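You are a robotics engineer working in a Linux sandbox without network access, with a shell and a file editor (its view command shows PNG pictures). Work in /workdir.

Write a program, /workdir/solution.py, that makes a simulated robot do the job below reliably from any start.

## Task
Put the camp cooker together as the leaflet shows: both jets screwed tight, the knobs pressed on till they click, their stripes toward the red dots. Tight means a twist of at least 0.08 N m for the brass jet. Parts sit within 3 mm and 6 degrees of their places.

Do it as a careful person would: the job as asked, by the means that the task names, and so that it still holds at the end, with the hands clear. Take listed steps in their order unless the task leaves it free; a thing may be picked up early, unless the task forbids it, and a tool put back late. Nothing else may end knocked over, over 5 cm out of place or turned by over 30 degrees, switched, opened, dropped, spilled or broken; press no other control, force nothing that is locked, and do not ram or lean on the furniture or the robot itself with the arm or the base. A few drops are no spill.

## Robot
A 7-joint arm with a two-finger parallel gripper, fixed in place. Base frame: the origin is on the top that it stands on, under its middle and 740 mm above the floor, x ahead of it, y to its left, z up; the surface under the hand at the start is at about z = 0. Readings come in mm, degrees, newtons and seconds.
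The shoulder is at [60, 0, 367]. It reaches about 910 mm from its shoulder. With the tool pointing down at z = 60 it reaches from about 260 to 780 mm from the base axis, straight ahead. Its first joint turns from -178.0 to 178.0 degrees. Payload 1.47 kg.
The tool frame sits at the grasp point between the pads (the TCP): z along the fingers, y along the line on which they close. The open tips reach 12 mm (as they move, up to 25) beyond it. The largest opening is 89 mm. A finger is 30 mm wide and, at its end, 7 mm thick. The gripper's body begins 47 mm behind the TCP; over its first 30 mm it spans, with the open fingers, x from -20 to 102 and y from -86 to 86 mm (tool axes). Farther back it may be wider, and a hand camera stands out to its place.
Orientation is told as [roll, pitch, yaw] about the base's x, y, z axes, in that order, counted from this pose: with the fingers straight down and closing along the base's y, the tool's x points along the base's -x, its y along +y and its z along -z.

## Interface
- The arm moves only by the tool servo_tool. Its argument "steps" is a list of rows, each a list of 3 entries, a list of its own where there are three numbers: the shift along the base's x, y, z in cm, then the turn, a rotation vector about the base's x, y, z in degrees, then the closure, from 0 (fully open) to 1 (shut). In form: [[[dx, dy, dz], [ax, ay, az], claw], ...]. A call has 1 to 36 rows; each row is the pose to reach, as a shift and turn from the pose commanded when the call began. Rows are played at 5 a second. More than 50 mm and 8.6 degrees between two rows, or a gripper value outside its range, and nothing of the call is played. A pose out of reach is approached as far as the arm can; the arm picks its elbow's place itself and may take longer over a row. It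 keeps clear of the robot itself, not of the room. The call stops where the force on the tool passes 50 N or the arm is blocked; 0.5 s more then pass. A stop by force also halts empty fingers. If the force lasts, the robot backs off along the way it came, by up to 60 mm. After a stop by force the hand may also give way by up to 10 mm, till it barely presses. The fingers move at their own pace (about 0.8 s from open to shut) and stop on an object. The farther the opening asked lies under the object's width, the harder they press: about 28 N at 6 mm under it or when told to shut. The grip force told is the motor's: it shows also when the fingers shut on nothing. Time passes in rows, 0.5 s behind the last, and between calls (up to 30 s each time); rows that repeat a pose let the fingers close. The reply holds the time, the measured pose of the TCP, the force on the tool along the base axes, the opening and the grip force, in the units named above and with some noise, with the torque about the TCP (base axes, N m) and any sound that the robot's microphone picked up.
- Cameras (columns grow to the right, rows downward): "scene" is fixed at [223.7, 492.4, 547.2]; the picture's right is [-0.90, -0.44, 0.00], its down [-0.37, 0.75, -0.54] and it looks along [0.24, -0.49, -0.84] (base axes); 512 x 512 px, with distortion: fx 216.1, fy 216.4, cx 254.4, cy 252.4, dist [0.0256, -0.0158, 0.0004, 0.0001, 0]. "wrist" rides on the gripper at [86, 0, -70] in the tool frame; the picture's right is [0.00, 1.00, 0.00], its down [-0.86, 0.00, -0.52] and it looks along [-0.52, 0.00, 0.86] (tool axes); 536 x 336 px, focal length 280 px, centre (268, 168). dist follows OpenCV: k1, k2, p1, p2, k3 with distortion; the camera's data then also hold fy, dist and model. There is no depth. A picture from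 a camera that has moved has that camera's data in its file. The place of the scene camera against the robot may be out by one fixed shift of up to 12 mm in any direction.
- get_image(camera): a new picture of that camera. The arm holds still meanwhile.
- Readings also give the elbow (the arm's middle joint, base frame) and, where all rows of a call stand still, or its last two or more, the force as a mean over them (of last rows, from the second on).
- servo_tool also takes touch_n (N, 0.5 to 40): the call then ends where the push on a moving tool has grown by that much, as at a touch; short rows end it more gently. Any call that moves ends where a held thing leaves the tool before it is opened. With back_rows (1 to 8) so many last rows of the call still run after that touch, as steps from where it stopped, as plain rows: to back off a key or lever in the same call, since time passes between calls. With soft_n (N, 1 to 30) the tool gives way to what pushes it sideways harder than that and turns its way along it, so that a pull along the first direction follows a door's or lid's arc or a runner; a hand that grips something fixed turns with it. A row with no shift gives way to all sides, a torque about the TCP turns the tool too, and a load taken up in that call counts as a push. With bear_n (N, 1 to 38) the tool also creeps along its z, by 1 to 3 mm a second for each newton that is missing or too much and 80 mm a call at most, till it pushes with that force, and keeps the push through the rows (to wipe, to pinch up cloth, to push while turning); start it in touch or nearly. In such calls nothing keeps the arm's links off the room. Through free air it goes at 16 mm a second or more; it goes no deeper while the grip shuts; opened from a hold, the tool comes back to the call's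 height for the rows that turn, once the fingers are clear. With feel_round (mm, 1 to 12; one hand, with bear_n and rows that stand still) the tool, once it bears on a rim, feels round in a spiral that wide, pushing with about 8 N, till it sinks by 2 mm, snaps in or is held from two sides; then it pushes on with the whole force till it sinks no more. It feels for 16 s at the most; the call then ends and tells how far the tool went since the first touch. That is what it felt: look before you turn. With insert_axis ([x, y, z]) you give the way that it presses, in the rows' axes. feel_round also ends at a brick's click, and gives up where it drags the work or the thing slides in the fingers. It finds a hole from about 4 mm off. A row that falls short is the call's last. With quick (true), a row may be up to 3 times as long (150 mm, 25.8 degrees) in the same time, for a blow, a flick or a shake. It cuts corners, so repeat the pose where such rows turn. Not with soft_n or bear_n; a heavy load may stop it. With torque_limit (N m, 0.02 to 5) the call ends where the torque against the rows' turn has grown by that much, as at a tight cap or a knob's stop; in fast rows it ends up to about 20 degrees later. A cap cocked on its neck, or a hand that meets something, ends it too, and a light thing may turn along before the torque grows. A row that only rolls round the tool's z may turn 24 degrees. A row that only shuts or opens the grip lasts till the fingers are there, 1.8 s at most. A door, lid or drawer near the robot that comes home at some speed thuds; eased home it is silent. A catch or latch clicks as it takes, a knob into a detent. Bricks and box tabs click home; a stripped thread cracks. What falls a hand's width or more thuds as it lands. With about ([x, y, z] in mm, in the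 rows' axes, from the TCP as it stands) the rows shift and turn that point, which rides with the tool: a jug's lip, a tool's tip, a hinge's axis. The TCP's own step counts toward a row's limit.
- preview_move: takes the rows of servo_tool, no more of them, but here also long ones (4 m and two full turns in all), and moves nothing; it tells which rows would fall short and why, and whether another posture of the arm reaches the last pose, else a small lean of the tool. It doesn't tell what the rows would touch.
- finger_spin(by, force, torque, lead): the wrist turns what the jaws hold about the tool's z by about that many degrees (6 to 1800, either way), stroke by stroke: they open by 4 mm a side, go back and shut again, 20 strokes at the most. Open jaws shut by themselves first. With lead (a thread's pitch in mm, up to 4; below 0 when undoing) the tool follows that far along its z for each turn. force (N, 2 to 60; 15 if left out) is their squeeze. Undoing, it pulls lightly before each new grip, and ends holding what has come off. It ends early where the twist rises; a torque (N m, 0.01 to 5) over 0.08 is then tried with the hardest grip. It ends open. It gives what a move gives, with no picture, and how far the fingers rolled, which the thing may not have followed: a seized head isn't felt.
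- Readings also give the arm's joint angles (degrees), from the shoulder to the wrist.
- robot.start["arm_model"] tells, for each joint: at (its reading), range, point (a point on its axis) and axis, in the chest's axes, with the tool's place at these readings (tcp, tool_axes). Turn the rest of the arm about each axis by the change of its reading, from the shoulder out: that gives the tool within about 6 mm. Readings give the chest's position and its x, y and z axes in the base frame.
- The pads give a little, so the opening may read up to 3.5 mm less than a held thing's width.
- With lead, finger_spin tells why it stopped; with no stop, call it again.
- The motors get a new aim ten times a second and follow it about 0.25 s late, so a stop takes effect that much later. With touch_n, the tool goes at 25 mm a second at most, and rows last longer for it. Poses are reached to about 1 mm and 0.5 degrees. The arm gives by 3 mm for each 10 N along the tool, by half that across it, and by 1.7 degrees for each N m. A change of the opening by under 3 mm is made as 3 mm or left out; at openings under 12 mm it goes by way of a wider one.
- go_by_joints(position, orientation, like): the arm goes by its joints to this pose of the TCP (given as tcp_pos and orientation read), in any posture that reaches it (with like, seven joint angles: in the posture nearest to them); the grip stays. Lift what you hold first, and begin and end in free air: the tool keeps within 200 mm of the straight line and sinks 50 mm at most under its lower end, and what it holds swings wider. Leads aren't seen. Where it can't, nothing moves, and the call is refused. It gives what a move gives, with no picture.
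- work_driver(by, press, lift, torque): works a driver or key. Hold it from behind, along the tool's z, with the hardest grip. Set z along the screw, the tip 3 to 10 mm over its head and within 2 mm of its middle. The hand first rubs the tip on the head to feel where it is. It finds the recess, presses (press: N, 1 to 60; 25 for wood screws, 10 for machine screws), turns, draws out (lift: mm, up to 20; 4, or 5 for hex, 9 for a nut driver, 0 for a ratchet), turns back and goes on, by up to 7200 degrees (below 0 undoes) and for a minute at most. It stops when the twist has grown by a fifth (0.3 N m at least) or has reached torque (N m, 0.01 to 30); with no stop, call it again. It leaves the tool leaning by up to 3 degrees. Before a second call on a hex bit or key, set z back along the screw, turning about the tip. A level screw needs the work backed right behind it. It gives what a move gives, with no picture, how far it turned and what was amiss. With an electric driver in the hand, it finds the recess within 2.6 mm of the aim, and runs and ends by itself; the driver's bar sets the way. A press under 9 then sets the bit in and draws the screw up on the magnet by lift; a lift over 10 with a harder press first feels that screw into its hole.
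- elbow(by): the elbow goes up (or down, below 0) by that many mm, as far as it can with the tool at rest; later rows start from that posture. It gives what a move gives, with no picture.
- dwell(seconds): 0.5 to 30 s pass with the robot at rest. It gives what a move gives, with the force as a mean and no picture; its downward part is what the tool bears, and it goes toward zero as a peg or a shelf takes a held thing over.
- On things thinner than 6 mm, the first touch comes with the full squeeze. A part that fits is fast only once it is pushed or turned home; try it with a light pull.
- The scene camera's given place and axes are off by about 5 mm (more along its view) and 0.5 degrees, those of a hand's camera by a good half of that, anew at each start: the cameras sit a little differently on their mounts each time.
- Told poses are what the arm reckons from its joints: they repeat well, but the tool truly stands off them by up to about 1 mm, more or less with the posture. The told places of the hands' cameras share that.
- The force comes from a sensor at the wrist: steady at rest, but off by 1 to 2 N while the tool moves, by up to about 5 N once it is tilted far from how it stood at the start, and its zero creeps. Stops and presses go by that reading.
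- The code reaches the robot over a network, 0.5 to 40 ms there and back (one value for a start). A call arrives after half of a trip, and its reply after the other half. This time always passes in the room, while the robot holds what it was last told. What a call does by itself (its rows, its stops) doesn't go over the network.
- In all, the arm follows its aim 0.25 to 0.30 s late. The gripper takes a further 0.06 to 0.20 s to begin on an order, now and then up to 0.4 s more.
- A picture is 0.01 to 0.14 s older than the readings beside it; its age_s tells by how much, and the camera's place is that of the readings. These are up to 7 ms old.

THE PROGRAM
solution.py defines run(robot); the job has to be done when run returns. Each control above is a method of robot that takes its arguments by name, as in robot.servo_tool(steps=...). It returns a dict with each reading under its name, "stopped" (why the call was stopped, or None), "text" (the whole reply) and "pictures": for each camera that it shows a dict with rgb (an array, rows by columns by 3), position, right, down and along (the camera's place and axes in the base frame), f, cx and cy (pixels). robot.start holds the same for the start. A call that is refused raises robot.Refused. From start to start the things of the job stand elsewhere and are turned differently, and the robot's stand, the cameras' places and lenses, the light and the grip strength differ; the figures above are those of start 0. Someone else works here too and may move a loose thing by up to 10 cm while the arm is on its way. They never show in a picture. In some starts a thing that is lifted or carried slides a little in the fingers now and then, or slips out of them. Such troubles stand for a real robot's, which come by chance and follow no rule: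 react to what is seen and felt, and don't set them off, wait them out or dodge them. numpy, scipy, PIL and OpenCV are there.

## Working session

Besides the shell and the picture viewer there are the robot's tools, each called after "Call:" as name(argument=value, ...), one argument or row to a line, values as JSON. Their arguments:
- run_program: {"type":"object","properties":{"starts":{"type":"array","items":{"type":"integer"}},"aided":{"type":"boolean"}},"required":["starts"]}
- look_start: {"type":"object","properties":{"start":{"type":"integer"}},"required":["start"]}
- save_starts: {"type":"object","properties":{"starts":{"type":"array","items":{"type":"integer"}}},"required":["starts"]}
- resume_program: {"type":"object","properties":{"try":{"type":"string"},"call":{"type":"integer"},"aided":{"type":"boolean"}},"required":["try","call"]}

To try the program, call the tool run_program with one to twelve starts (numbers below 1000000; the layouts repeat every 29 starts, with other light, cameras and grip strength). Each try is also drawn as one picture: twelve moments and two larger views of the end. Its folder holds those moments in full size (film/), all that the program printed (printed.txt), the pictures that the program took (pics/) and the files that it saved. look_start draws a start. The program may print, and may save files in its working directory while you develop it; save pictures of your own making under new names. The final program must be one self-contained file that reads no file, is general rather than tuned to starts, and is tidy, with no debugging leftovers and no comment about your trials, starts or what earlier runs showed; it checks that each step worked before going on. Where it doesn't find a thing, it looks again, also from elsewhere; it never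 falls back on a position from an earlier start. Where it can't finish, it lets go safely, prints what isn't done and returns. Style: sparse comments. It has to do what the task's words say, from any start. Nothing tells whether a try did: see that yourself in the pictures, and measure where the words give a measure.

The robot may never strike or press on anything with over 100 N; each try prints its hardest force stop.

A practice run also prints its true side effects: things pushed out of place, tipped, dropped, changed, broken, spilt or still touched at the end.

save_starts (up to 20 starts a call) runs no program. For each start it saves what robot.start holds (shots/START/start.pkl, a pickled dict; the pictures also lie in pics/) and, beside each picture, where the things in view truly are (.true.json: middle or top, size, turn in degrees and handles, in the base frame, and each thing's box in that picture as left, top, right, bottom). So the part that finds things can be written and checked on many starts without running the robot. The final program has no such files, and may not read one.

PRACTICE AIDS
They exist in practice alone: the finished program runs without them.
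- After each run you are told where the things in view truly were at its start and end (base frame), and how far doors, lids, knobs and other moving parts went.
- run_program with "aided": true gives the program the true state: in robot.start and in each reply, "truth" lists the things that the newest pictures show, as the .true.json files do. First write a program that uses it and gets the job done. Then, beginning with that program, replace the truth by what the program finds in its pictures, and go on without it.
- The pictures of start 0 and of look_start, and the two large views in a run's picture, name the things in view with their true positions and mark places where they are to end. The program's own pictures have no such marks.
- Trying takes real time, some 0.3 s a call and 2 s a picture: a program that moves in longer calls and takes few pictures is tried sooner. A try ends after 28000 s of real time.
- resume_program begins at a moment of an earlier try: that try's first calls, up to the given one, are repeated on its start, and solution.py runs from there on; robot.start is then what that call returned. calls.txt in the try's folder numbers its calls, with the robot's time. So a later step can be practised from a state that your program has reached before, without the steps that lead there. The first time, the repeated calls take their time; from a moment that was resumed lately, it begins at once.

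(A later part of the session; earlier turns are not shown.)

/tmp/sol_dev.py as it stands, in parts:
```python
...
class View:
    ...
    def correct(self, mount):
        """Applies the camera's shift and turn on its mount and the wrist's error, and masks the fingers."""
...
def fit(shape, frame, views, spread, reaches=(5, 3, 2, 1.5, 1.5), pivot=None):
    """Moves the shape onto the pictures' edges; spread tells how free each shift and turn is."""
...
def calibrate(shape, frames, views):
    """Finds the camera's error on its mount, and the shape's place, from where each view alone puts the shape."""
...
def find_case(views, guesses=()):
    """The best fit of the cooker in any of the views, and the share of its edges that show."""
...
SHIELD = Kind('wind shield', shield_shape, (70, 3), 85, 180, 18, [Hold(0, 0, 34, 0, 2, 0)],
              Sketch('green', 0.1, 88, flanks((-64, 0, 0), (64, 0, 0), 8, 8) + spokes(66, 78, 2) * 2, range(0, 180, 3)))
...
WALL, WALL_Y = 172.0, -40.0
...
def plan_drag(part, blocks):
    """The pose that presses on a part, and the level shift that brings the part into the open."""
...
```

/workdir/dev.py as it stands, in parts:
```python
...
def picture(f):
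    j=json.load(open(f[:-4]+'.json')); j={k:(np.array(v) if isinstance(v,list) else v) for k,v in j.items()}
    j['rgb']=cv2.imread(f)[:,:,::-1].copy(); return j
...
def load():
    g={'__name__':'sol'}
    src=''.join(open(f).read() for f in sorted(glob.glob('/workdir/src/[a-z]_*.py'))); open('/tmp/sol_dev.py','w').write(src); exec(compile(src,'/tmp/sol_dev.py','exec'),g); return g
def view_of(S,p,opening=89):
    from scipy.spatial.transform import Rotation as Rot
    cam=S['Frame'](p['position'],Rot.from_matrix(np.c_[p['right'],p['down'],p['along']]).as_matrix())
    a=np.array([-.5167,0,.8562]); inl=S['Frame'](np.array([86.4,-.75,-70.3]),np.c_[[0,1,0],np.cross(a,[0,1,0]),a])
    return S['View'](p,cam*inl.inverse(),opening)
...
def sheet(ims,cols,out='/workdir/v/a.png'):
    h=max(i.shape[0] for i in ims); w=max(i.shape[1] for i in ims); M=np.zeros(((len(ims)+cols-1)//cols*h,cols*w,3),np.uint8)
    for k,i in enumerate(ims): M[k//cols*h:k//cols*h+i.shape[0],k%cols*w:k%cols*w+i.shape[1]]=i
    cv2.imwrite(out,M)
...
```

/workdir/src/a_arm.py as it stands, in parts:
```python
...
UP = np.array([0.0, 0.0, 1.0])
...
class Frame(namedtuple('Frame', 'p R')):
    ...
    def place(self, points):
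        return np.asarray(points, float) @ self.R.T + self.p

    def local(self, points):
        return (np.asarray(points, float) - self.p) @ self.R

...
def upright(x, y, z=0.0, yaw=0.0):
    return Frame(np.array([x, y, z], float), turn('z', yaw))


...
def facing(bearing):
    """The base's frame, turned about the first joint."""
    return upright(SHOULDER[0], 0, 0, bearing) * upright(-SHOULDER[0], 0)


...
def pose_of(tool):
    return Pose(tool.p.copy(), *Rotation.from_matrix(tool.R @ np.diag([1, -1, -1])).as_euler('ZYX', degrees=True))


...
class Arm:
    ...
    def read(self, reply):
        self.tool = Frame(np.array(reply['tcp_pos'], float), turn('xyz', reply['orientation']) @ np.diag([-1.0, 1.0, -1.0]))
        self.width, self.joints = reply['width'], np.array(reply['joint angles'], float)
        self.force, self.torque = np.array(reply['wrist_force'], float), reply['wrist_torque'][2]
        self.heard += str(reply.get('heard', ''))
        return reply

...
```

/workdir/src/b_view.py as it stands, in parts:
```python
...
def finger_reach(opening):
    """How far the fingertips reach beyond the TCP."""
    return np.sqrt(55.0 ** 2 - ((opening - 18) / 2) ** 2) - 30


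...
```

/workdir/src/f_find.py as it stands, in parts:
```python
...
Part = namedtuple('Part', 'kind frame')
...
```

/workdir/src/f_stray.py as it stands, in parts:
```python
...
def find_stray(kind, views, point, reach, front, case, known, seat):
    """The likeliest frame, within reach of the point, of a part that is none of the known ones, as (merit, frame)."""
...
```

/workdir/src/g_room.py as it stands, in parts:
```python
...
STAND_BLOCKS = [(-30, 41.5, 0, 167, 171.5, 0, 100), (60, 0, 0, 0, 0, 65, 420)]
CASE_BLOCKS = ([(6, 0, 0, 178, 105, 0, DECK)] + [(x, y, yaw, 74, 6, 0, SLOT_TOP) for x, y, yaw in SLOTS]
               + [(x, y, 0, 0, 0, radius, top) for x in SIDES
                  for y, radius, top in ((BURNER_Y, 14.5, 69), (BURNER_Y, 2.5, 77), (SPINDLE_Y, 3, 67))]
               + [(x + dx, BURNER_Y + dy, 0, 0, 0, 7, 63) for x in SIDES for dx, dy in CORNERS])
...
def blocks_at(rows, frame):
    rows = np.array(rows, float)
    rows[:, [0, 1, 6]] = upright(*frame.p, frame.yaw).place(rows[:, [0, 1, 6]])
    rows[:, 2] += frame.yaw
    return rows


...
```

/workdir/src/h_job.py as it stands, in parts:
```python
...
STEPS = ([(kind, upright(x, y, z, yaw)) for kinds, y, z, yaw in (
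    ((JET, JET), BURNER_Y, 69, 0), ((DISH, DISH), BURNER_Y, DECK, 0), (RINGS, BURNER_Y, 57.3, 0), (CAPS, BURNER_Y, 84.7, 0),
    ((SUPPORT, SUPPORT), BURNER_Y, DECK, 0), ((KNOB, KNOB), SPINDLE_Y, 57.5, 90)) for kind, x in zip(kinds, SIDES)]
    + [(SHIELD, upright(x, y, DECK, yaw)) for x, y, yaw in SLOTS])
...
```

View /workdir/v/a.png

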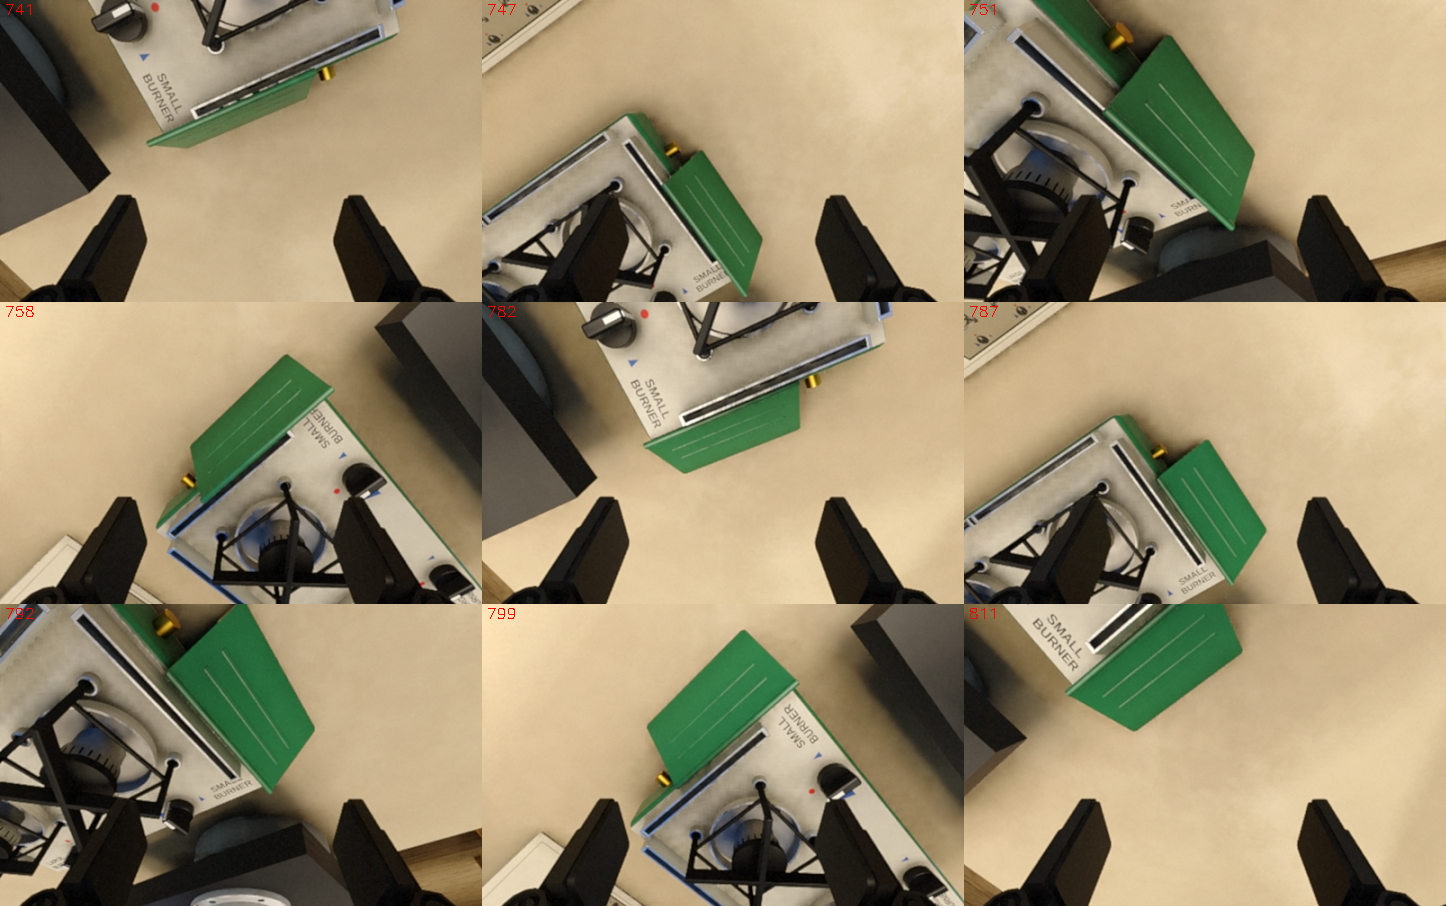

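```bash
cd /workdir && cat dev.py py; cat src/f_stray.py; sed -n 1,75p src/b_view.py; cat runs/084_start26/pics/741_wrist.json
```

```text
import json,glob,os,cv2,numpy as np,sys
np.set_printoptions(precision=2,suppress=True,linewidth=170)
def picture(f):
    j=json.load(open(f[:-4]+'.json')); j={k:(np.array(v) if isinstance(v,list) else v) for k,v in j.items()}
    j['rgb']=cv2.imread(f)[:,:,::-1].copy(); return j
def dataset(run):
    fs=sorted(glob.glob(f'runs/{run}/pics/*wrist.png'))[1:]; log=json.load(open(f'runs/{run}/log.json'))
    T={}
    for l in log:
        for t in l['truth']: T[(t['name'],tuple(t['centre']))]=t
    return [picture(f) for f in fs],log,list(T.values())
def load():
    g={'__name__':'sol'}
    src=''.join(open(f).read() for f in sorted(glob.glob('/workdir/src/[a-z]_*.py'))); open('/tmp/sol_dev.py','w').write(src); exec(compile(src,'/tmp/sol_dev.py','exec'),g); return g
def view_of(S,p,opening=89):
    from scipy.spatial.transform import Rotation as Rot
    cam=S['Frame'](p['position'],Rot.from_matrix(np.c_[p['right'],p['down'],p['along']]).as_matrix())
    a=np.array([-.5167,0,.8562]); inl=S['Frame'](np.array([86.4,-.75,-70.3]),np.c_[[0,1,0],np.cross(a,[0,1,0]),a])
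    return S['View'](p,cam*inl.inverse(),opening)
def overlay(S,v,items,k=4,box=None,size=None,gamma=.7):
    im=(255*(np.clip(v.rgb[:,:,::-1],0,255)/255)**gamma).astype(np.uint8); im[v.free==0]=im[v.free==0]*.7+[60,0,0]
    U=[v.project(S['moved'](sh(fr.local(v.camera.p)),fr)[:,:3]) for sh,fr in items]
    if box is None:
        A=np.vstack(U); lo=np.clip(A.min(0)-8,0,[500,300]); hi=np.clip(A.max(0)+8,lo+20,[536,336]); box=(int(lo[0]),int(lo[1]),int(hi[0]),int(hi[1]))
    x0,y0,x1,y1=box
    if size: k=size/max(x1-x0,y1-y0)
    im=cv2.resize(im[y0:y1,x0:x1],None,fx=k,fy=k,interpolation=cv2.INTER_CUBIC)
    for u in np.vstack(U) if U else []:
        if np.abs(u).max()<2000: cv2.circle(im,(int(((u[0]-x0+.5)*k-.5)*8),int(((u[1]-y0+.5)*k-.5)*8)),9,(0,0,255),-1,cv2.LINE_AA,3)
    return im
def sheet(ims,cols,out='/workdir/v/a.png'):
    h=max(i.shape[0] for i in ims); w=max(i.shape[1] for i in ims); M=np.zeros(((len(ims)+cols-1)//cols*h,cols*w,3),np.uint8)
    for k,i in enumerate(ims): M[k//cols*h:k//cols*h+i.shape[0],k%cols*w:k%cols*w+i.shape[1]]=i
    cv2.imwrite(out,M)
def shot_truth(s):
    T={}
    for f in glob.glob(f'/workdir/shots/{s}/pics/*.true.json'):
        j=json.load(open(f)); j=[v for v in j.values() if isinstance(v,list) and v and isinstance(v[0],dict)][0]
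        for t in j: T[t['name'],tuple(t['centre'])]=t
    return list(T.values())
#!/bin/bash
# py: run stdin as a python script inside /workdir
cd /workdir; cat > /workdir/_tmp.py; python3 /workdir/_tmp.py "$@"


# ---------------------------------------------------------------- finding a part that fell

def no_marks(eye):
    return np.zeros((0, 10))


def underside(radius, polarity):
    return lambda eye: circle(radius, 0, 16, polarity) if eye[2] < -0.3 * np.linalg.norm(eye) else no_marks(eye)


def ring_marks(eye):
    return circle(16.2, 34 * (eye[2] > 0), 24) if abs(eye[2]) > 0.3 * np.linalg.norm(eye) else no_marks(eye)


def knob_marks(eye):
    return rectangle(7.5, 0, 6.05, 2.05, 25, [7, 2], -1) if eye[2] > 0.3 * np.linalg.norm(eye) else underside(3.3, 1)(eye)


class Body:
    """A part in any position: its convex pieces, the marks within its outline, and the tilts and spins that it may lie at."""

    def __init__(self, kind, pieces, marks, tilts, spins=(0,), outline=None):
        self.corners, self.marks, self.outline = np.vstack(pieces), marks, outline or solid(pieces)
        self.middle, self.size = kind.height / 2 * UP, np.ptp(self.corners, axis=0).max()
        self.kind, self.tilts, self.spins = kind, tilts, spins

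    def shape(self, eye):
        return np.vstack([self.outline(eye), self.marks(eye)])

    def lowest(self, frame):
        return frame.place(self.corners)[:, 2].min()

    def lies(self, tilt, step):
        """Frames at the tilt, with the part's middle over the origin and its lowest corner level with it."""
        yaws, spins = (np.arange(0, 360, step), self.spins) if tilt % 180 else (np.arange(0, self.kind.symmetry or 1, step), [0])
        turns = [turn('ZYZ', [yaw, tilt, spin]) for yaw in yaws for spin in spins]
        return [Frame(-R @ self.middle * [1, 1, 0] - (self.corners @ R[2]).min() * UP, R) for R in turns]


BODIES = {body.kind: body for body in (
    Body(JET, [drum((7.8, 0), (7.8, 10.7), (6.4, 11.9), (3, 13))], underside(3.3, 1), (0, 45, 90, 180)),
    Body(DISH, [drum((40, 0), (45.1, 14))], lambda eye: dish_shape(eye)[48:], (0, 15, 30)),
    *(Body(kind, [drum((19.5, 0), (19.5, 19)), drum((kind.half[0], 19), (kind.half[0], 34))], ring_marks, (0, 25, 80, 180))
      for kind in RINGS),
    *(Body(kind, [drum((15.3, 0), (15.3, 7)), drum((kind.half[0], 7), (kind.half[0], 13), (12, 15))], underside(15.3, 0),
           (0, 25, 160, 180)) for kind in CAPS),
    Body(SUPPORT, [box(44, 44, 0, 62)], no_marks, (0,), outline=support_shape),
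    Body(KNOB, [drum((14.7, 0), (14.7, 10.4)), box(14.3, 3.7, 10.4, 25)], knob_marks, (0, 45, 90, 125, 180), (0, 90)),
    Body(SHIELD, [np.vstack([box(70, 1, 0, 85), box(70, 3, 81, 83)])], lambda eye: rod(eye, (-70, 0, 82), (70, 0, 82), 3, 16, 0),
         (2, 20, 45, 68, 88), (90,)))}


def contrast(kind, frame, views, shifts, reach):
    """How well the part's outline parts its tint from the ground, for each shift of the frame."""
    total, count = np.zeros(len(shifts)), np.zeros(len(shifts))
    for view, layers in views:
        near = np.flatnonzero(view.sees(frame.p + shifts))
        if len(near):
            camera = view.camera.p - shifts[near].mean(0)
            rows = moved(BODIES[kind].outline(frame.local(camera)), frame)
            inner, outer = (view.sample(layers, view.project(shifts[near, None] + rows[:, :3] + d * rows[:, 3:6]))
                            for d in (-min(reach, 1 if kind is SUPPORT else 9), reach))
            seen, step = inner[..., 0] * outer[..., 0], inner - outer
            merit = np.clip(step[..., 1] / kind.sketch.contrast, -1, 1)
            if kind.sketch.tint == 'pale':
                merit = np.maximum(merit, np.minimum(np.abs(step[..., 2]) / 0.2, 1) * inner[..., 3] * 0.7)
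            total[near] += (merit * seen).mean(1)
            count[near] += seen.mean(1)
    return total / np.maximum(count, 1.5)


def layered(kind, view):
    tint = tints(np.log(view.rgb + 8))
    grey = (np.abs(tint['yellow'] - np.percentile(tint['yellow'], 15)) < 0.12) & (tint['dark'] < -4.2)
    return view, np.dstack([view.free, tint[kind.sketch.tint], tint['dark'], grey]).astype(np.float32)


def grid(reach, step, heights):
    span = np.arange(-(reach // step), reach // step + 1) * step
    return np.array([(x, y, z) for x in span for y in span for z in heights], float)


def likely_places(kind, views, places, count):
    """The places, well apart, at which the part is most likely to rest."""
    body, layers, found = BODIES[kind], [layered(kind, view) for view in views], []
    lies = [lie for tilt in body.tilts for lie in body.lies(tilt, 1400 / body.size + 2)]
    merit = np.max([contrast(kind, lie, layers, places, body.size / 14 + 2) for lie in lies], axis=0)
    for _ in range(count):
        found.append(places[merit.argmax()])
        merit[np.linalg.norm(places - found[-1], axis=1) < body.size / 2 + 8] = -1
    return found


def ground(case, points):
    return DECK * np.all(np.abs(case.local(points)[..., :2]) < [172, 105], axis=-1)


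def lie_of(kind, views, place, floor):
    """How a part that rests near the place lies, as (merit, frame)."""
    body, layers, results = BODIES[kind], [layered(kind, view) for view in views], []
    step = 1.2 + body.size / 50
    shifts = place + grid(4 * step, step, np.arange(max(floor - place[2], -20), 25 if place[2] else 9, 4))
    for tilt in body.tilts:
        lies = body.lies(tilt, min(1000 / body.size, 24))
        merit = np.array([contrast(kind, lie, layers, shifts, step + 0.5) for lie in lies])
        starts = []
        for i in np.argsort(-merit.max(1)):
            if len(starts) < 4 and all(np.abs(lies[i].R - other.R).max() > 0.7 for other in starts):
                starts.append(lies[i]._replace(p=lies[i].p + shifts[merit[i].argmax()]))
        for frame in starts:
            spread = (3, 3, 3, 10, 10, 15 * bool(kind.symmetry))
            frame, share = fit(body.shape, frame, views, spread, (5, 4, 3, 2, 2, 1.5), frame._replace(p=frame.place(body.middle)))
            marks = sum((np.abs(m[1]) < 0.9).sum() - 0.4 * m[3] for m in (match(v, body.marks, frame, 1.5) for v in views))
            sunk = max(floor - body.lowest(frame) - 2, 0)
            tint = contrast(kind, frame, layers, np.zeros((1, 3)), 2)[0]
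            results.append((share + tint + np.clip(marks / 150, -0.2, 0.2) - sunk / 12, frame))
    return max(results, key=lambda result: result[0])


def stray_places(kind, point, reach, front, case, known):
    """Where a part may have come to rest: on the table, the cooker or a tall part, but not where its like is known to be."""
    places = point * [1, 1, 0] + grid(reach, 3 + BODIES[kind].size / 16, [0])
    places[:, 2] = ground(case, places)
    beside_stand = (places[:, 0] > 137) | (np.abs(places[:, 1] - 42) > 170)
    places = places[beside_stand & (polar(places.T)[0] < 850) & (front.local(places)[:, 0] > -150)]
    perches = []
    for other in known:
        apart = np.linalg.norm((places - other.frame.p)[:, :2], axis=1)
        if other.kind in (SUPPORT, SHIELD) and BODIES[kind].size > 40:
            perches += [[x, y, other.frame.p[2] + other.kind.height] for x, y, _ in places[apart < 60]]
        if any({kind, other.kind} <= alike for alike in ({kind}, {*RINGS}, {*CAPS, KNOB})):
            places = places[apart > max(min(other.kind.half), 12)]
    return np.vstack([places, *perches])


def find_stray(kind, views, point, reach, front, case, known, seat):
    """The likeliest frame, within reach of the point, of a part that is none of the known ones, as (merit, frame)."""
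    middle, places = BODIES[kind].middle, likely_places(kind, views, stray_places(kind, point, reach, front, case, known), 3)
    if np.linalg.norm((seat.p - point)[:2]) < 100:
        places.append(seat.p)
    found = [lie_of(kind, views, place, ground(case, place)) for place in places]
    for other in known:
        if other.kind is kind:
            found = [(merit, frame) for merit, frame in found if np.linalg.norm(frame.place(middle) - other.frame.place(middle)) > 13]
        elif other.frame.p[2] < DECK / 2:
            found = [(merit, frame) for merit, frame in found if merit > 1.25 or np.linalg.norm((frame.place(middle) - other.frame.p)[:2]) > 18]
    return max(found, key=lambda f: f[0] - np.linalg.norm((f[1].p - point)[:2]) / 400 * (reach < 300), default=(0, None))


# ---------------------------------------------------------------- pictures

def finger_reach(opening):
    """How far the fingertips reach beyond the TCP."""
    return np.sqrt(55.0 ** 2 - ((opening - 18) / 2) ** 2) - 30


class View:
    """One picture of the hand's camera, and what is read from it."""

    def __init__(self, picture, tool, opening):
        self.rgb = cv2.GaussianBlur(picture['rgb'].astype(np.float32), (0, 0), 0.6)
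        self.rgb *= np.clip(155 / (np.percentile(self.rgb[..., 1], 90) + 1), 0.8, 6)
        R = np.column_stack([picture[k] for k in ('right', 'down', 'along')])
        self.told = Frame(np.array(picture['position'], float), Rotation.from_matrix(R).as_matrix())
        self.wrist = Frame(tool.p, np.column_stack([turn('z', polar(tool.p)[1])[:, :2], tool.R[:, 2]]))
        self.camera, self.tool, self.told_tool = self.told, tool, tool
        self.f, self.centre = picture['f'], np.array([picture['cx'], picture['cy']]) - 0.5
        self.opening = opening
        self.correct(np.zeros(9))

    def correct(self, mount):
        """Applies the camera's shift and turn on its mount and the wrist's error, and masks the fingers."""
        self.tool, camera = (nudged(f, np.r_[0, 0, 0, mount[6:]], self.wrist) for f in (self.told_tool, self.told))
        self.camera = nudged(camera, mount[:6], camera)
        self.free = np.zeros(self.rgb.shape[:2], np.float32)
        self.free[4:-4, 4:-4] = 1
        inner, tip = self.opening / 2, finger_reach(self.opening)
        margin = 0.7 if mount.any() else 3.0
        for side in (-1, 1):
            corners = [(x * (15 + margin), side * (inner + y), tip + z) for x in (-1, 1)
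                       for y, z in ((-margin, margin), (7 + margin, margin), (16 + margin, -20), (-margin, -60), (34, -60))]
            hull = cv2.convexHull(self.project(self.tool.place(corners)).round().astype(np.int32))
            cv2.fillConvexPoly(self.free, hull, 0)

    def project(self, points):
        q = self.camera.local(points)
        return q[..., :2] / np.maximum(q[..., 2:], 1.0) * self.f + self.centre

    def on_plane(self, pixels, z):
        rays = np.insert((np.asarray(pixels) - self.centre) / self.f, 2, 1, axis=-1) @ self.camera.R.T
        return self.camera.p + rays * ((z - self.camera.p[2]) / np.minimum(rays[..., 2:], -1e-3))

    @staticmethod
    def sample(image, pixels, mode=cv2.INTER_LINEAR):
        maps = np.resize(pixels.astype(np.float32), (pixels.size // 8192 + 1, min(pixels.size // 2 + 1, 4096), 2))
        values = cv2.remap(image, maps, None, mode).reshape(-1, *image.shape[2:])
        return values[:pixels.size // 2].reshape(pixels.shape[:-1] + image.shape[2:])

    def sees(self, points):
        return self.sample(self.free, self.project(points), cv2.INTER_NEAREST) > 0

    def edges(self, rows, reach):
        """Looks across each model edge for the picture's edge: its pixel, normal and strength."""
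        points, outward, along, polarity = rows[:, :3], rows[:, 3:6], rows[:, 6:9], rows[:, 9:]
        at = self.project(points)
        normal = (self.project(points + 0.1 * along) - at)[:, ::-1] * [-1, 1]
        normal /= np.linalg.norm(normal, axis=1, keepdims=True) + 1e-9
        normal *= np.where(((self.project(points + 0.1 * outward) - at) * normal).sum(1, keepdims=True) < 0, -1, 1)
        offsets = np.arange(-reach - 1, reach + 1.01, 0.5)
        profile = self.sample(self.rgb, at[:, None] + offsets[:, None] * normal[:, None], cv2.INTER_CUBIC)
        step, offsets = profile[:, 2:] - profile[:, :-2], offsets[1:-1]
        slope = np.where(polarity == 0, np.sqrt((step ** 2).mean(2)), polarity * step.mean(2))
        peak = (slope[:, 1:-1] >= slope[:, 2:]) & (slope[:, 1:-1] > slope[:, :-2])
        merit = peak * np.sqrt(np.maximum(slope[:, 1:-1], 0)) * np.exp(-0.7 * (offsets[1:-1] / reach) ** 2)
        k = merit.argmax(1) + 1
        a, b, c = (slope[np.arange(len(k)), k + i] for i in (-1, 0, 1))
        found = at + normal * (offsets[k] + np.clip(0.25 * (a - c) / (a - 2 * b + c - 1e-6), -0.5, 0.5))[:, None]
        return found, normal, b * (merit.max(1) > 0)


def moved(rows, frame):
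    return np.column_stack([frame.place(rows[:, :3]), rows[:, 3:6] @ frame.R.T, rows[:, 6:9] @ frame.R.T, rows[:, 9]])
{"position": [281.8, -90.8, 264.3], "right": [0.8993, -0.4373, -0.0031], "down": [-0.4071, -0.8397, 0.3595], "along": [-0.1599, -0.3221, -0.9332], "f": 280.4, "cx": 268.0, "cy": 168.0, "age_s": 0.026}
```

```bash
cd /workdir && cat > t26.py <<'E'
import dev,numpy as np,glob
S=dev.load(); globals().update(S)
R='runs/084_start26/pics/%03d_wrist.png'
V=lambda ns,o=89:[dev.view_of(S,dev.picture(R%n),o) for n in ns]
vs=V([46,52,57,65]); fr=[find_case([v])[0] for v in vs]
case,mount=calibrate(case_shape,fr,vs); print(case.p,case.yaw,mount)
def VV(ns,o=89):
    vs=V(ns,o)
    for v in vs: v.correct(mount)
    return vs
E
./py <<'E'
exec(open('t26.py').read())
ns=sorted(int(f.split('/')[-1].split('_')[0]) for f in glob.glob('runs/084_start26/pics/*wrist.png'))
for n in (444,486):
    v=VV([n],5); c,s=fit(case_shape,case,v,(3,3,.5,.05,.05,.5),(8,5,3,2,1.5)); print(n,c.p,c.yaw,s)
for g in ([741,747,751,758],[782,787,792,799],[811,816,820,825],[830,835,839,846],[853,858,862,869],[872,877,881,888]):
    vs=VV(g); c,s=fit(case_shape,case,vs,(5,5,.5,.05,.05,2),(10,8,5,3,2,1.5))
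    m,f=find_stray(SHIELD,vs,c.place([WALL+15,WALL_Y,0]),120,facing(0),c,[],c*STEPS[12][1])
    print(g,c.p,'%.1f %.2f'%(c.yaw,s),'| %.2f tilt %.0f'%(m,f.tilt),c.local(f.place([0*UP,82*UP])).ravel(), '%.1f'%(f.yaw-c.yaw))
    blocks=np.vstack([np.array(STAND_BLOCKS,float),blocks_at(CASE_BLOCKS,c)]+[blocks_at(k.blocks,c*s) for k,s in STEPS[:12]])
    if f.tilt>30:
        pose,way=plan_drag(Part(SHIELD,f),blocks); print('   drag',c.local(pose.p),pose[1:],way@c.R)
E
```

```text
[308.07  41.94   0.  ] -91.86836111698062 [ 1.82  0.83 -0.48  0.02 -0.26 -0.06 -0.07  0.02  0.03]
444 [307.44  42.11  -0.64] -91.77506640196516 0.8130841121495327
486 [304.67  41.91  -0.48] -92.3850379240304 0.5177664974619289
[741, 747, 751, 758] [304.32  42.12  -0.07] -92.4 0.73 | 1.19 tilt 22 [199.67 -42.32   0.88 169.62 -39.8   77.14] 268.7
[782, 787, 792, 799] [304.35  42.16  -0.21] -92.4 0.76 | 1.81 tilt 45 [228.81 -42.09  -0.94 170.72 -41.06  56.93] 269.6
   drag [214.86  -6.84  37.05] (np.float64(357.2103156223759), 0, 0.0) [59.95  2.52  0.03]
[811, 816, 820, 825] [304.61  42.15   0.11] -92.4 0.76 | 1.95 tilt 45 [228.11 -41.45   0.22 170.57 -41.89  58.64] 270.0
   drag [214.08 -76.56  38.47] (np.float64(267.59768625492154), 0, 0.0) [59.95  2.53  0.01]
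[830, 835, 839, 846] [304.32  42.11  -0.04] -92.4 0.77 | 1.80 tilt 45 [227.98 -41.58  -1.   169.59 -41.24  56.58] 270.2
   drag [213.61  -6.51  36.98] (np.float64(357.8002460529707), 0, 0.0) [59.95  2.51  0.02]
[853, 858, 862, 869] [304.46  42.2    0.09] -92.4 0.73 | 1.97 tilt 45 [227.91 -41.41  -0.29 170.17 -41.38  57.94] 270.2
   drag [213.68  -6.41  38.01] (np.float64(357.80026989146086), 0, 0.0) [59.95  2.55  0.  ]
[872, 877, 881, 888] [304.34  41.94  -0.1 ] -92.4 0.76 | 1.91 tilt 45 [228.   -41.87  -0.77 169.59 -41.79  56.78] 270.2
   drag [213.65  -6.86  37.37] (np.float64(357.73892220575465), 0, 0.0) [59.95  2.54  0.01]
```

```bash
cd /workdir && ls runs/088_start26/pics | tail -5; ./py <<'E'
import cv2,glob,dev,numpy as np
fs=['runs/084_start26/pics/483_wrist.png','runs/084_start26/pics/486_wrist.png',sorted(glob.glob('runs/088_start26/pics/*wrist.png'))[-1]]
ims=[cv2.resize((255*(cv2.imread(f)[0:300,190:350]/255)**.7).astype(np.uint8),None,fx=3,fy=3,interpolation=cv2.INTER_CUBIC) for f in fs]
dev.sheet(ims,3)
E
```

```text
493_wrist.json
493_wrist.png
```

View /workdir/v/a.png

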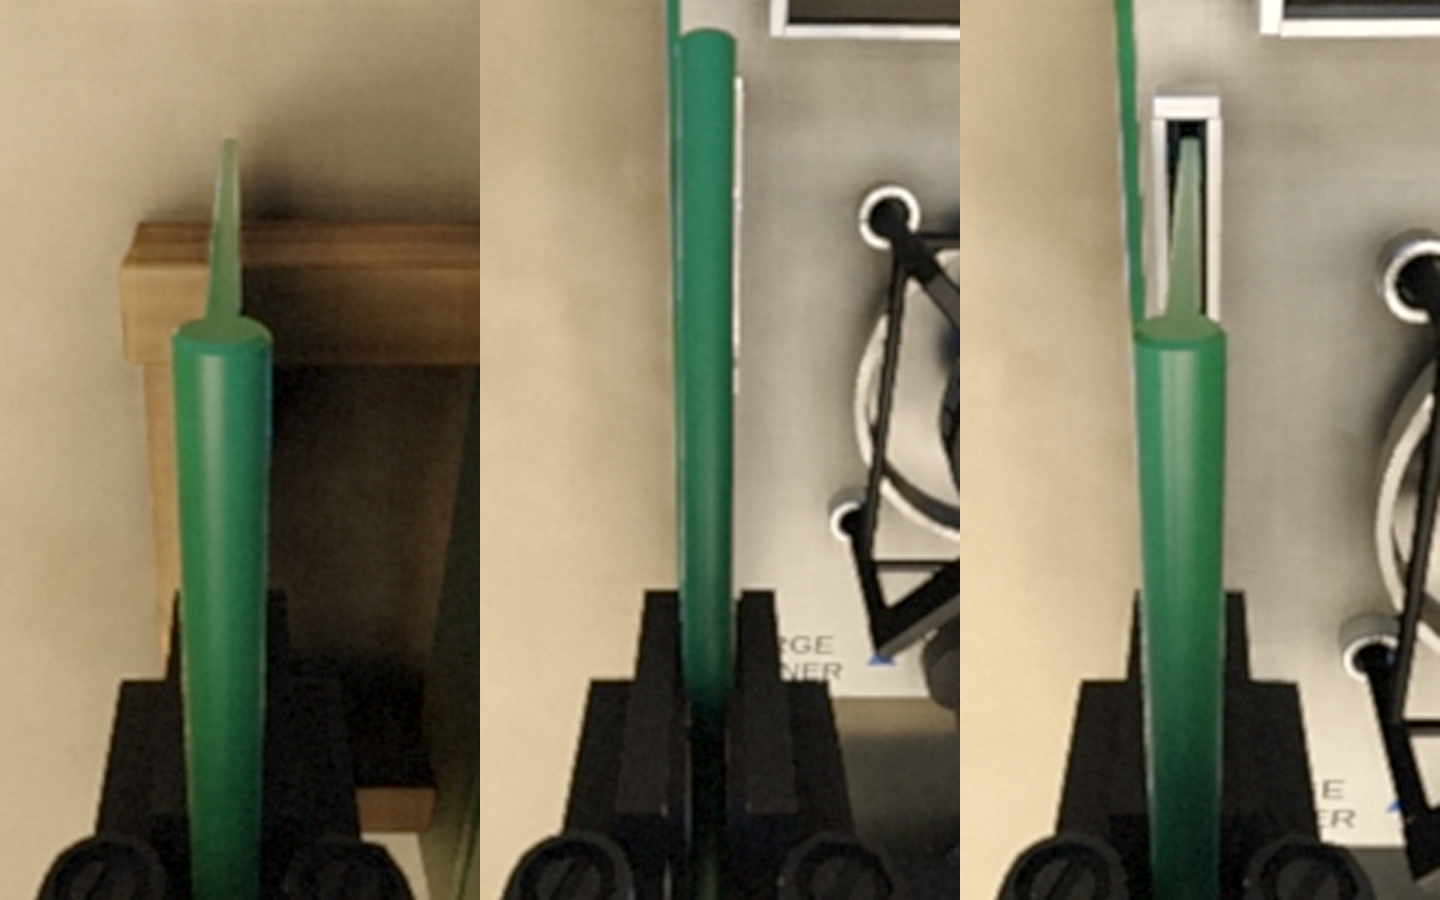

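```bash
cd /workdir; sed -n 76,157p src/b_view.py; sed -n 1,95p src/c_shapes.py | grep -n "def " ; ./py <<'E'
exec(open('t26.py').read())
for n,o in ((483,2),(486,6)):
    v=VV([n],o)[0]; T=v.tool
    print(pose_of(T))
    res=[]
    for down in range(0,50,4):
      for dx in (-10,-5,0,5,10):
        f0=upright(*T.p[:2],T.p[2]-finger_reach(2)-34-down,pose_of(T).heading)*upright(dx,0)
        bead=f0*upright(0,0,82)
        f,s=fit(shield_shape,f0,[v],(4,1,4,0,4,1),(8,6,4,3,2,1.5),bead)
        U=upright(*T.p,pose_of(T).heading)
        res.append((s,down,dx,U.local(f.place(82*UP)),Rotation.from_matrix(U.R.T@f.R).as_rotvec(degrees=True)))
    for r in sorted(res,key=lambda r:-r[0])[:8]: print(n,'%.2f'%r[0],*r[1:])
E
```

```text
def match(view, shape, frame, reach, masked=True):
    """The shape's points that have an edge near, their misses in pixels, the misses' gradients, and the count in view."""
    rows = moved(shape(frame.local(view.camera.p)), frame)
    rows = rows[view.sees(rows[:, :3]) | (not masked)]
    found, normal, strength = view.edges(rows, reach)
    keep = (strength > 5) & ((view.sample(view.free, found, cv2.INTER_NEAREST) > 0) | (not masked))
    points, found, normal = rows[keep, :3], found[keep], normal[keep]
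    q = view.camera.local(points)
    gradient = np.column_stack([normal, -(normal * q[:, :2]).sum(1) / q[:, 2]]) * view.f / q[:, 2:]
    return points, ((view.project(points) - found) * normal).sum(1), gradient @ view.camera.R.T, len(rows)


def lever(points, gradient, centre, R):
    """How the misses change with a shift and a turn about the centre, along the axes R."""
    return np.column_stack([gradient @ R, np.radians(np.cross(points - centre, gradient) @ R)])


def robust_step(jacobian, miss, scale, spread, taken):
    step = np.zeros(len(spread))
    stiffness = (0.3 + scale) ** 2 / np.maximum(spread, 1e-4) ** 2
    for i in range(6):
        weighted = jacobian.T / (1 + ((miss + jacobian @ step) / (scale * (3, 2, 1)[min(i, 2)])) ** 2) ** 2
        step = -np.linalg.solve(weighted @ jacobian + np.diag(stiffness), weighted @ miss + stiffness * taken)
    return step


def nudged(frame, step, pivot):
    R = Rotation.from_rotvec(pivot.R @ step[3:], degrees=True).as_matrix()
    return Frame(pivot.p + pivot.R @ step[:3] + R @ (frame.p - pivot.p), R @ frame.R)


def agreement(shape, frame, views):
    """The share of the shape's visible edges that the pictures show where they should be."""
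    found = [match(view, shape, frame, 1.5) for view in views]
    return sum((np.abs(m[1]) < 0.9).sum() for m in found) / max(sum(m[3] for m in found), 12)


def fit(shape, frame, views, spread, reaches=(5, 3, 2, 1.5, 1.5), pivot=None):
    """Moves the shape onto the pictures' edges; spread tells how free each shift and turn is."""
    pivot, taken, start = pivot or frame, np.zeros(6), frame
    for reach in reaches:
        points, miss, gradient = (np.concatenate(part) for part in list(zip(*(match(v, shape, frame, reach) for v in views)))[:3])
        centre = pivot.p + pivot.R @ taken[:3]
        taken = taken + robust_step(lever(points, gradient, centre, pivot.R), miss, reach / 3, np.array(spread, float), taken)
        frame = nudged(start, taken, pivot)
    return frame, agreement(shape, frame, views)


def calibrate(shape, frames, views):
    """Finds the camera's error on its mount, and the shape's place, from where each view alone puts the shape."""
    spread = np.array([20, 20, 0.3, 1e-3, 1e-3, 5, 3, 3, 3, 0.3, 0.3, 0.3, 0.2, 0.2, 0.7])
    start = upright(*frames[0].p[:2], 0, frames[0].yaw)
    models = [shape(alone.local(view.camera.p))[:, :3] for view, alone in zip(views, frames)]
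    models = [model[view.sees(alone.place(model))] for view, alone, model in zip(views, frames, models)]
    pixels = [view.project(alone.place(model)) for view, alone, model in zip(views, frames, models)]

    def apply(x):
        for view in views:
            view.correct(x[6:])
        return nudged(start, x[:6], start)

    def misses(x):
        frame = apply(x * spread)
        return np.concatenate([x] + [0.1 * (v.project(frame.place(m)) - u).ravel() for v, m, u in zip(views, models, pixels)])

    taken = least_squares(misses, np.zeros(15), max_nfev=8).x * spread
    for reach in (4, 4, 3, 2, 1.5, 1.5):
        frame, jacobians, offsets = apply(taken), [], []
        for view in views:
            points, miss, gradient, _ = match(view, shape, frame, reach)
            jacobians.append(np.column_stack([lever(points, gradient, frame.p, start.R),
                                              -lever(points, gradient, *view.camera),
                                              -lever(points, gradient, *view.wrist)[:, 3:]]))
            offsets.append(miss)
            points, miss, gradient, _ = match(view, open_fingers, view.tool, reach, masked=False)
            jacobians.append(np.pad(-lever(points, gradient, *view.camera), ((0, 0), (6, 3))))
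            offsets.append(miss)
        taken = taken + robust_step(np.vstack(jacobians), np.concatenate(offsets), reach / 3, spread, taken)
    frame = apply(taken)
    return upright(*frame.p[:2], 0, frame.yaw), taken[6:]
6:def circle(radius, z, count, polarity=0, at=(0, 0)):
12:def stroke(a, b, outward, count, polarity):
18:def polygon(corners, z, counts, polarity):
24:def rectangle(x, y, half_x, half_y, z, counts, polarity):
29:def outline(eye, profile, count, polarity):
36:def rod(eye, a, b, radius, count, polarity=1):
43:def bar(eye, a, b, half_width, height, count):
54:def drum(*profile):
58:def box(half_x, half_y, low, high):
62:def solid(pieces, count=32):
64:    def shape(eye):
69:        def flat(points):
89:def open_fingers(eye):
[308.07  41.94   0.  ] -91.86836111698062 [ 1.82  0.83 -0.48  0.02 -0.26 -0.06 -0.07  0.02  0.03]
Pose(p=array([388.33, 388.81,  63.76]), heading=np.float64(72.78584176512814), lean=np.float64(-0.05063017748948708), roll=np.float64(-0.14530673606334535))
483 0.89 0 0 [-1.02 -0.09 23.66] [-0.    0.02 -0.01]
483 0.89 8 -5 [-1.02 -0.03 19.48] [ 0.   -3.45 -0.05]
483 0.83 4 0 [ 2.18 -0.01 21.42] [-0.   -1.63 -0.05]
483 0.83 8 0 [ 2.21 -0.04 19.24] [-0.   -3.41 -0.03]
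483 0.83 12 0 [ 2.31 -0.13 17.08] [-0.   -5.22  0.05]
483 0.75 4 -5 [-2.5  -0.04 21.27] [ 0.   -1.66 -0.01]
483 0.67 16 -10 [-10.85  -0.48   6.05] [-0.    1.64 -0.48]
483 0.65 20 -10 [-9.72 -0.67  3.06] [-0.    0.6  -0.37]
Pose(p=array([317.92, 202.05, 188.58]), heading=np.float64(-1.835060127761734), lean=np.float64(-0.11150999003592983), roll=np.float64(0.008937784886601576))
486 0.62 24 5 [ 5.38  0.21 -3.43] [0.   3.12 0.12]
486 0.58 24 -5 [-4.78  0.31 -2.37] [-0.    2.25 -0.03]
486 0.58 36 5 [  4.62  -0.15 -12.09] [-0.   -0.69  0.54]
486 0.56 28 -5 [-5.12  0.24 -4.84] [0.   0.96 0.05]
486 0.55 28 5 [ 5.15  0.1  -5.79] [0.   1.85 0.29]
486 0.55 40 -10 [-10.    -0.24 -18.05] [0.   1.33 0.29]
486 0.54 48 10 [ 10.01  -0.16 -23.46] [-0.   -0.23  0.36]
486 0.53 36 -5 [ -5.92  -0.21 -11.02] [-0.   -1.78  0.55]
```

```bash
cd /workdir && cat src/g_room.py; cat drill2.py
```

```text
# ---------------------------------------------------------------- keeping clear
# A block stands on the table and is a row of: x, y, yaw, half length, half width, corner radius, top.

STAND_BLOCKS = [(-30, 41.5, 0, 167, 171.5, 0, 100), (60, 0, 0, 0, 0, 65, 420)]
CASE_BLOCKS = ([(6, 0, 0, 178, 105, 0, DECK)] + [(x, y, yaw, 74, 6, 0, SLOT_TOP) for x, y, yaw in SLOTS]
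               + [(x, y, 0, 0, 0, radius, top) for x in SIDES
                  for y, radius, top in ((BURNER_Y, 14.5, 69), (BURNER_Y, 2.5, 77), (SPINDLE_Y, 3, 67))]
               + [(x + dx, BURNER_Y + dy, 0, 0, 0, 7, 63) for x in SIDES for dx, dy in CORNERS])
LEAFLET_BLOCKS = [(0, (193 + y) / 2, 0, 212, (193 - y) / 2, 0, min(268, 2 * y + 30)) for y in range(0, 135, 15)]
RACK_BLOCKS = [(0, 0, 0, 58, 22, 0, 21)]
DETOUR = 6.0


def blocks_at(rows, frame):
    rows = np.array(rows, float)
    rows[:, [0, 1, 6]] = upright(*frame.p, frame.yaw).place(rows[:, [0, 1, 6]])
    rows[:, 2] += frame.yaw
    return rows


def distances(blocks, points):
    """How far each point is beside each block near by, and how far above its top."""
    middle = points[:, :2].mean(0)
    span = np.linalg.norm(points[:, :2] - middle, axis=1).max() + 40
    near = np.linalg.norm(blocks[:, :2] - middle, axis=1) < span + np.hypot(blocks[:, 3], blocks[:, 4]) + blocks[:, 5]
    x, y, yaw, length, width, radius, top = blocks[near & (blocks[:, 6] + 70 > points[:, 2].min())].T
    dx, dy, cos, sin = points[:, :1] - x, points[:, 1:2] - y, np.cos(np.radians(yaw)), np.sin(np.radians(yaw))
    u, v = np.abs(dx * cos + dy * sin) - length, np.abs(dy * cos - dx * sin) - width
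    return np.hypot(np.maximum(u, 0), np.maximum(v, 0)) + np.minimum(np.maximum(u, v), 0) - radius, points[:, 2:] - top


def gap(blocks, points):
    """The least distance of the points from the blocks; heights are better known, so they count threefold."""
    beside, above = distances(blocks, points)
    return np.maximum(beside, 3 * above).min(initial=40)


def hand_points(opening):
    """The hand's undersides, from the fingertips up to the wrist, in the tool's frame."""
    inner, tip = opening / 2, finger_reach(opening)
    faces = ((-15, 15, inner, inner + 7, tip, 5), (-15, 15, inner + 7, inner + 15, tip - 17, 8),
             (-15, 15, inner + 15, inner + 26, tip - 45, 10), (-22, 22, 0, inner + 42, -44, 15),
             (22, 103, 0, 13, -63, 7), (-40, 40, 0, 75, -75, 20), (-55, 55, 0, 75, -130, 28), (-70, 70, 0, 70, -200, 35))
    return np.array([(x, side * y, z) for x0, x1, y0, y1, z, step in faces for side in (-1, 1)
                     for x in np.linspace(x0, x1, int((x1 - x0) / step) + 2) for y in np.linspace(y0, y1, int((y1 - y0) / step) + 2)])


def grasp_pose(hold, frame, spin, lean):
    """The tool's pose for a hold on a part at the frame, with the hold turned by spin about the part's axis."""
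    heading = frame.yaw + spin + hold.heading
    R, tip = axes(heading, lean), finger_reach(hold.width)
    p = (frame * upright(0, 0, 0, spin)).place([hold.x, hold.y, 0]) - R @ [hold.shift * np.clip(lean / 15, -1, 1), 0, tip - 6]
    p[2] = frame.p[2] + hold.tips - (R @ [15 * np.sign(lean), 0, tip])[2]
    return Pose(p, heading, lean)


def side_look(shield):
    """A pose from which both ends of a shield and one of its faces show."""
    bearing = polar(shield.p)[1]
    heading = bearing + wrap(shield.yaw + 90 - bearing, 180)
    return Pose(shield.p + 160 * UP - 45 * unit(heading), heading, 0.0)


def best_spin(kind, hold, frame, lean, blocks, lift):
    """The cheapest way round to take or leave a part at the frame, as (cost, spin)."""
    hand, best = hand_points(hold.width + kind.slack), (np.inf, 0)
    for spin in range(0, 360, kind.symmetry or 10):
        pose = grasp_pose(hold, frame, spin, lean)
        tight = max(strain(pose), strain(raised(pose, lift)))
        cost = (twist(pose) / 90) ** 2 + tight
        if abs(twist(pose)) < 155 and tight < 25 and cost < best[0]:
            room = gap(blocks, tool_at(pose).place(hand))
            if room > 1:
                best = min(best, (cost + max(0, 12 - room) ** 2 / 5, spin))
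    return best


Plan = namedtuple('Plan', 'cost part seat hold lean take leave')


def plan_move(part, seat, blocks, holds, leans):
    """The cheapest hold, lean and turns that bring the part to the seat."""
    best = Plan(np.inf, part, seat, None, 0, 0, 0)
    for lean in leans:
        for hold in holds:
            cost = abs(lean) / 3 + (lean / 12) ** 2
            if cost < best.cost:
                taking, take = best_spin(part.kind, hold, part.frame, lean, blocks, 10)
                leaving, leave = best_spin(part.kind, hold, seat, lean, blocks, part.kind.entry + 5)
                if cost + taking + leaving < best.cost:
                    best = Plan(cost + taking + leaving, part, seat, hold, lean, take, leave)
    return best


def plan_seating(part, seat, blocks):
    return plan_move(part, seat, blocks, part.kind.holds, part.kind.leans)


def free_spots(table, blocks):
    """Spots among the known places on the table, the roomiest and handiest first, as (cost, spot)."""
    hull = cv2.convexHull(np.array(table, np.float32)[:, :2].copy())
    spots = [from_polar(radius, bearing, 0) for radius in range(300, 640, 30) for bearing in range(-160, 89, 4)]
    patch = np.vstack([circle(radius, 0, 16)[:, :3] for radius in (0, 25, 50)])
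    return sorted(((40 - gap(blocks, patch + spot) + abs(polar(spot)[0] - 380) / 20, spot) for spot in spots
                   if cv2.pointPolygonTest(hull, spot[:2].tolist(), False) > 0), key=lambda s: s[0])


def plan_detour(part, seat, blocks, table):
    """Sets the part down on a free spot, turned so that it can be seated from there."""
    best = Plan(np.inf, part, seat, None, 0, 0, 0)
    for _, spot in free_spots(table, blocks)[:3]:
        for yaw in (90, -90):
            rest = upright(*spot, polar(spot)[1] + yaw)
            if gap(blocks, rest.place(part.kind.points)) > 15:
                plan = plan_move(part, rest, blocks, part.kind.holds + part.kind.spare_holds, LEANS)
                cost = plan.cost + plan_seating(Part(part.kind, rest), seat, blocks).cost + DETOUR
                if cost < best.cost:
                    best = plan._replace(cost=cost)
    return best


def rise(pose, z):
    """Poses that go up to the height z, or as straight up as the arm can."""
    top = raised(pose, max(z - pose.p[2], 0))
    return [eased(q) for q in straight(pose, top, 20) + [top]]


# A gait: the length of a row, the clearance over things and over the table, and how widely and keenly things are avoided.
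Gait = namedtuple('Gait', 'step over floor berth care')
EMPTY, LADEN = Gait(45, 35, 75, 90, 0.1), Gait(22, 12, 38, 12, 1.0)


def clear_height(pose, points, blocks, gait):
    """The least height at which the points are clear of the table and of all blocks near by."""
    for limit in (-np.inf, 0):
        placed = tool_at(eased(pose)).place(points)
        beside, above = distances(blocks, placed)
        need = gait.over - above[beside < 0.6 * gait.step]
        pose = raised(pose, need.max(initial=max(gait.floor - placed[:, 2].min(), limit)))
    return pose.p[2]


def track(a, b, blocks, margin, care):
    """A smooth curve over the table from a to b; the more care, the farther it goes round things."""
    xs, ys = np.arange(40, 760, 10), np.arange(-720, 720, 10)
    local = np.array([(x, y, 0) for x in xs for y in ys], float)
    cells = facing((polar(a)[1] + polar(b)[1]) / 2).place(local)
    beside, above = distances(blocks, cells)
    height, radius = (-above * (beside < margin)).max(1), polar(cells.T)[0]
    toll = 1 + care * (2 * (height > 0) + np.minimum(height, 150) / 25) + np.maximum(270 - radius, 0) / 10 + np.maximum(radius - 500, 0) / 30
    toll += np.maximum(270 - np.linalg.norm(cells - POST, axis=1), 0) / 10
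    toll[np.abs(local[:, 1]) > 690] = 1e6
    steps = [(i, j) for i in range(-2, 3) for j in range(-2, 3) if np.gcd(i, j) == 1]
    graph = diags([toll * np.hypot(i, j) for i, j in steps], [i * len(ys) + j for i, j in steps], (len(cells), len(cells)))
    first, last = (np.linalg.norm(cells[:, :2] - p[:2], axis=1).argmin() for p in (a, b))
    _, onward = dijkstra(graph, indices=last, return_predecessors=True)
    curve = [a[:2]]
    while first != last:
        first = onward[first]
        curve.append(cells[first, :2])
    return np.vstack([a[:2], gaussian_filter1d(np.array(curve[:-1] + [b[:2]]), 1.5, axis=0, mode='nearest')[1:-1], b[:2]])


def route(start, goal, centre, points, blocks, gait):
    """Poses that take the hand's points from start to goal, following the height of what lies under the centre's track."""
    a, b = (tool_at(q).place(centre) for q in (start, goal))
    curve = track(a, b, blocks, gait.berth, gait.care)
    along = np.cumsum([0, *np.linalg.norm(np.diff(curve, axis=0), axis=1) + 1e-6])
    first, last = (np.array([twist(q) + polar(q.p)[1] - polar(p)[1], q.lean, q.roll]) for q, p in ((start, a), (goal, b)))
    times = np.linspace(0, 1, int(max(1.2 * along[-1] / gait.step, np.linalg.norm(last - first) / 7)) + 2)
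    poses = []
    for t in times:
        p = np.array([*(np.interp(t * along[-1], along, c) for c in curve.T), gait.floor])
        angles = first + t * (last - first) + [polar(p)[1], 0, 0]
        poses.append(Pose(p - axes(*angles) @ centre, *angles))
    heights = np.array([clear_height(q, points, blocks, gait) for q in poses])
    heights[[0, -1]] = np.maximum(heights[[0, -1]], [start.p[2], goal.p[2]])
    apart = np.abs(np.subtract.outer(*[np.arange(len(times))] * 2))
    heights = (heights - 0.9 * gait.step * np.maximum(apart - 1, 0)).max(1)
    way = [eased(raised(q, z - q.p[2])) for q, z in zip(poses, heights)]
    return rise(start, heights[0]) + way[1:] + rise(goal, heights[-1])[::-1] + [goal, goal]
# drill: the first carry of each listed step is dropped somewhere on its way by opening the fingers
import random as _rd
_DROP = {}
_travel = Job.travel
def _drop(job, goal):
    k = len(job.done)
    if not job.load or k not in _DROP or goal.p[2] < 70: return _travel(job, goal)
    rng = _rd.Random(int(job.case.p[0]) + k); lo, hi, *to = _DROP.pop(k)
    if to: goal = Pose(np.array(to[:3], float), polar(to)[1] + to[3], 0.0)
    arm, glide = job.arm, job.arm.glide
    def part_way(way, step):
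        n = max(2, int(len(way) * rng.uniform(lo, hi))); glide(way[:max(n - 3, 1)], step)
        rows = [r for a, b in zip([arm.pose] + way[max(n - 3, 1):n + 1], way[max(n - 3, 1):n + 1]) for r in straight(a, b, step)][:6] or [arm.pose]
        claw = max(1 - (arm.width + (30 if job.load.kind is SHIELD else 12)) / 89, 0)
        steps = [[((tool_at(q).p - arm.aim.p) / 10).tolist(), Rotation.from_matrix(tool_at(q).R @ arm.aim.R.T).as_rotvec(degrees=True).tolist(),
                  1.0 if i < len(rows) - 3 else claw] for i, q in enumerate(rows)]
        arm.read(arm.robot.servo_tool(steps=steps)); arm.aim = arm.tool; arm.play([arm.pose] * 3); job.load = job.load._replace(width=200)
        raise Trouble('drill drop %s %.2f at %s' % (job.load.kind.name, n / len(way), arm.tool.place(job.load.held.p)))
    arm.glide = part_way
    try: _travel(job, goal)
    finally: del arm.glide
Job.travel = _drop
_adv = Job.advance
def _capped(job):
    _J['tries'] = _J.get('tries', 0) + 1 if _J.get('left') == len(job.todo) else 0; _J['left'] = len(job.todo)
    if _J['tries'] > 6 or len(job.done) >= _J.get('until', 99): job.todo.clear(); return
    _adv(job)
Job.advance = _capped
_TOPPLE = {}
_travel2 = Job.travel
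def _topple(job, goal):
    k = len(job.done)
    if not job.load or k not in _TOPPLE: return _travel2(job, goal)
    roll, z = _TOPPLE.pop(k); arm = job.arm
    spot = free_spots(job.table, job.blocks())[0][1]
    over = Pose(spot + 130 * UP, polar(spot)[1], 0.0); _travel(job, over)
    arm.line(over._replace(roll=roll)); arm.line(Pose(spot + z * UP, over.heading, 0.0, roll))
    at = arm.tool.place(job.load.held.p); arm.jaws(arm.width + 25); arm.line(raised(arm.pose, 60)); arm.line(over)
    job.astray, job.load = at, None
    raise Trouble('drill topple at %s' % at)
Job.travel = _topple
_SLIDE = {}
_grip = Job.grip
def _slid(job, plan):
    _grip(job, plan); k = len(job.done)
    if k in _SLIDE:
        s, arm = _SLIDE.pop(k), job.arm; top = arm.pose
        arm.line(raised(top, -26), 6); arm.jaws(16); arm.line(raised(top, s - 26), 6); arm.jaws(0); arm.play([arm.pose]); _log('LEANS slid', s, arm.width)
        arm.line(raised(top, max(0, s - 26)), 6)
Job.grip = _slid
_cl = Job.check_load
def _cl2(job, view):
    before = job.load.held; _cl(job, view); _log('LEANS check', (job.load.held.p - before.p), job.arm.width)
Job.check_load = _cl2
_ASKEW = set()
_cl3 = Job.check_load
def _cl4(job, view):
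    if len(job.done) in _ASKEW: _ASKEW.remove(len(job.done)); raise Trouble('drill askew')
    _cl3(job, view)
Job.check_load = _cl4
```

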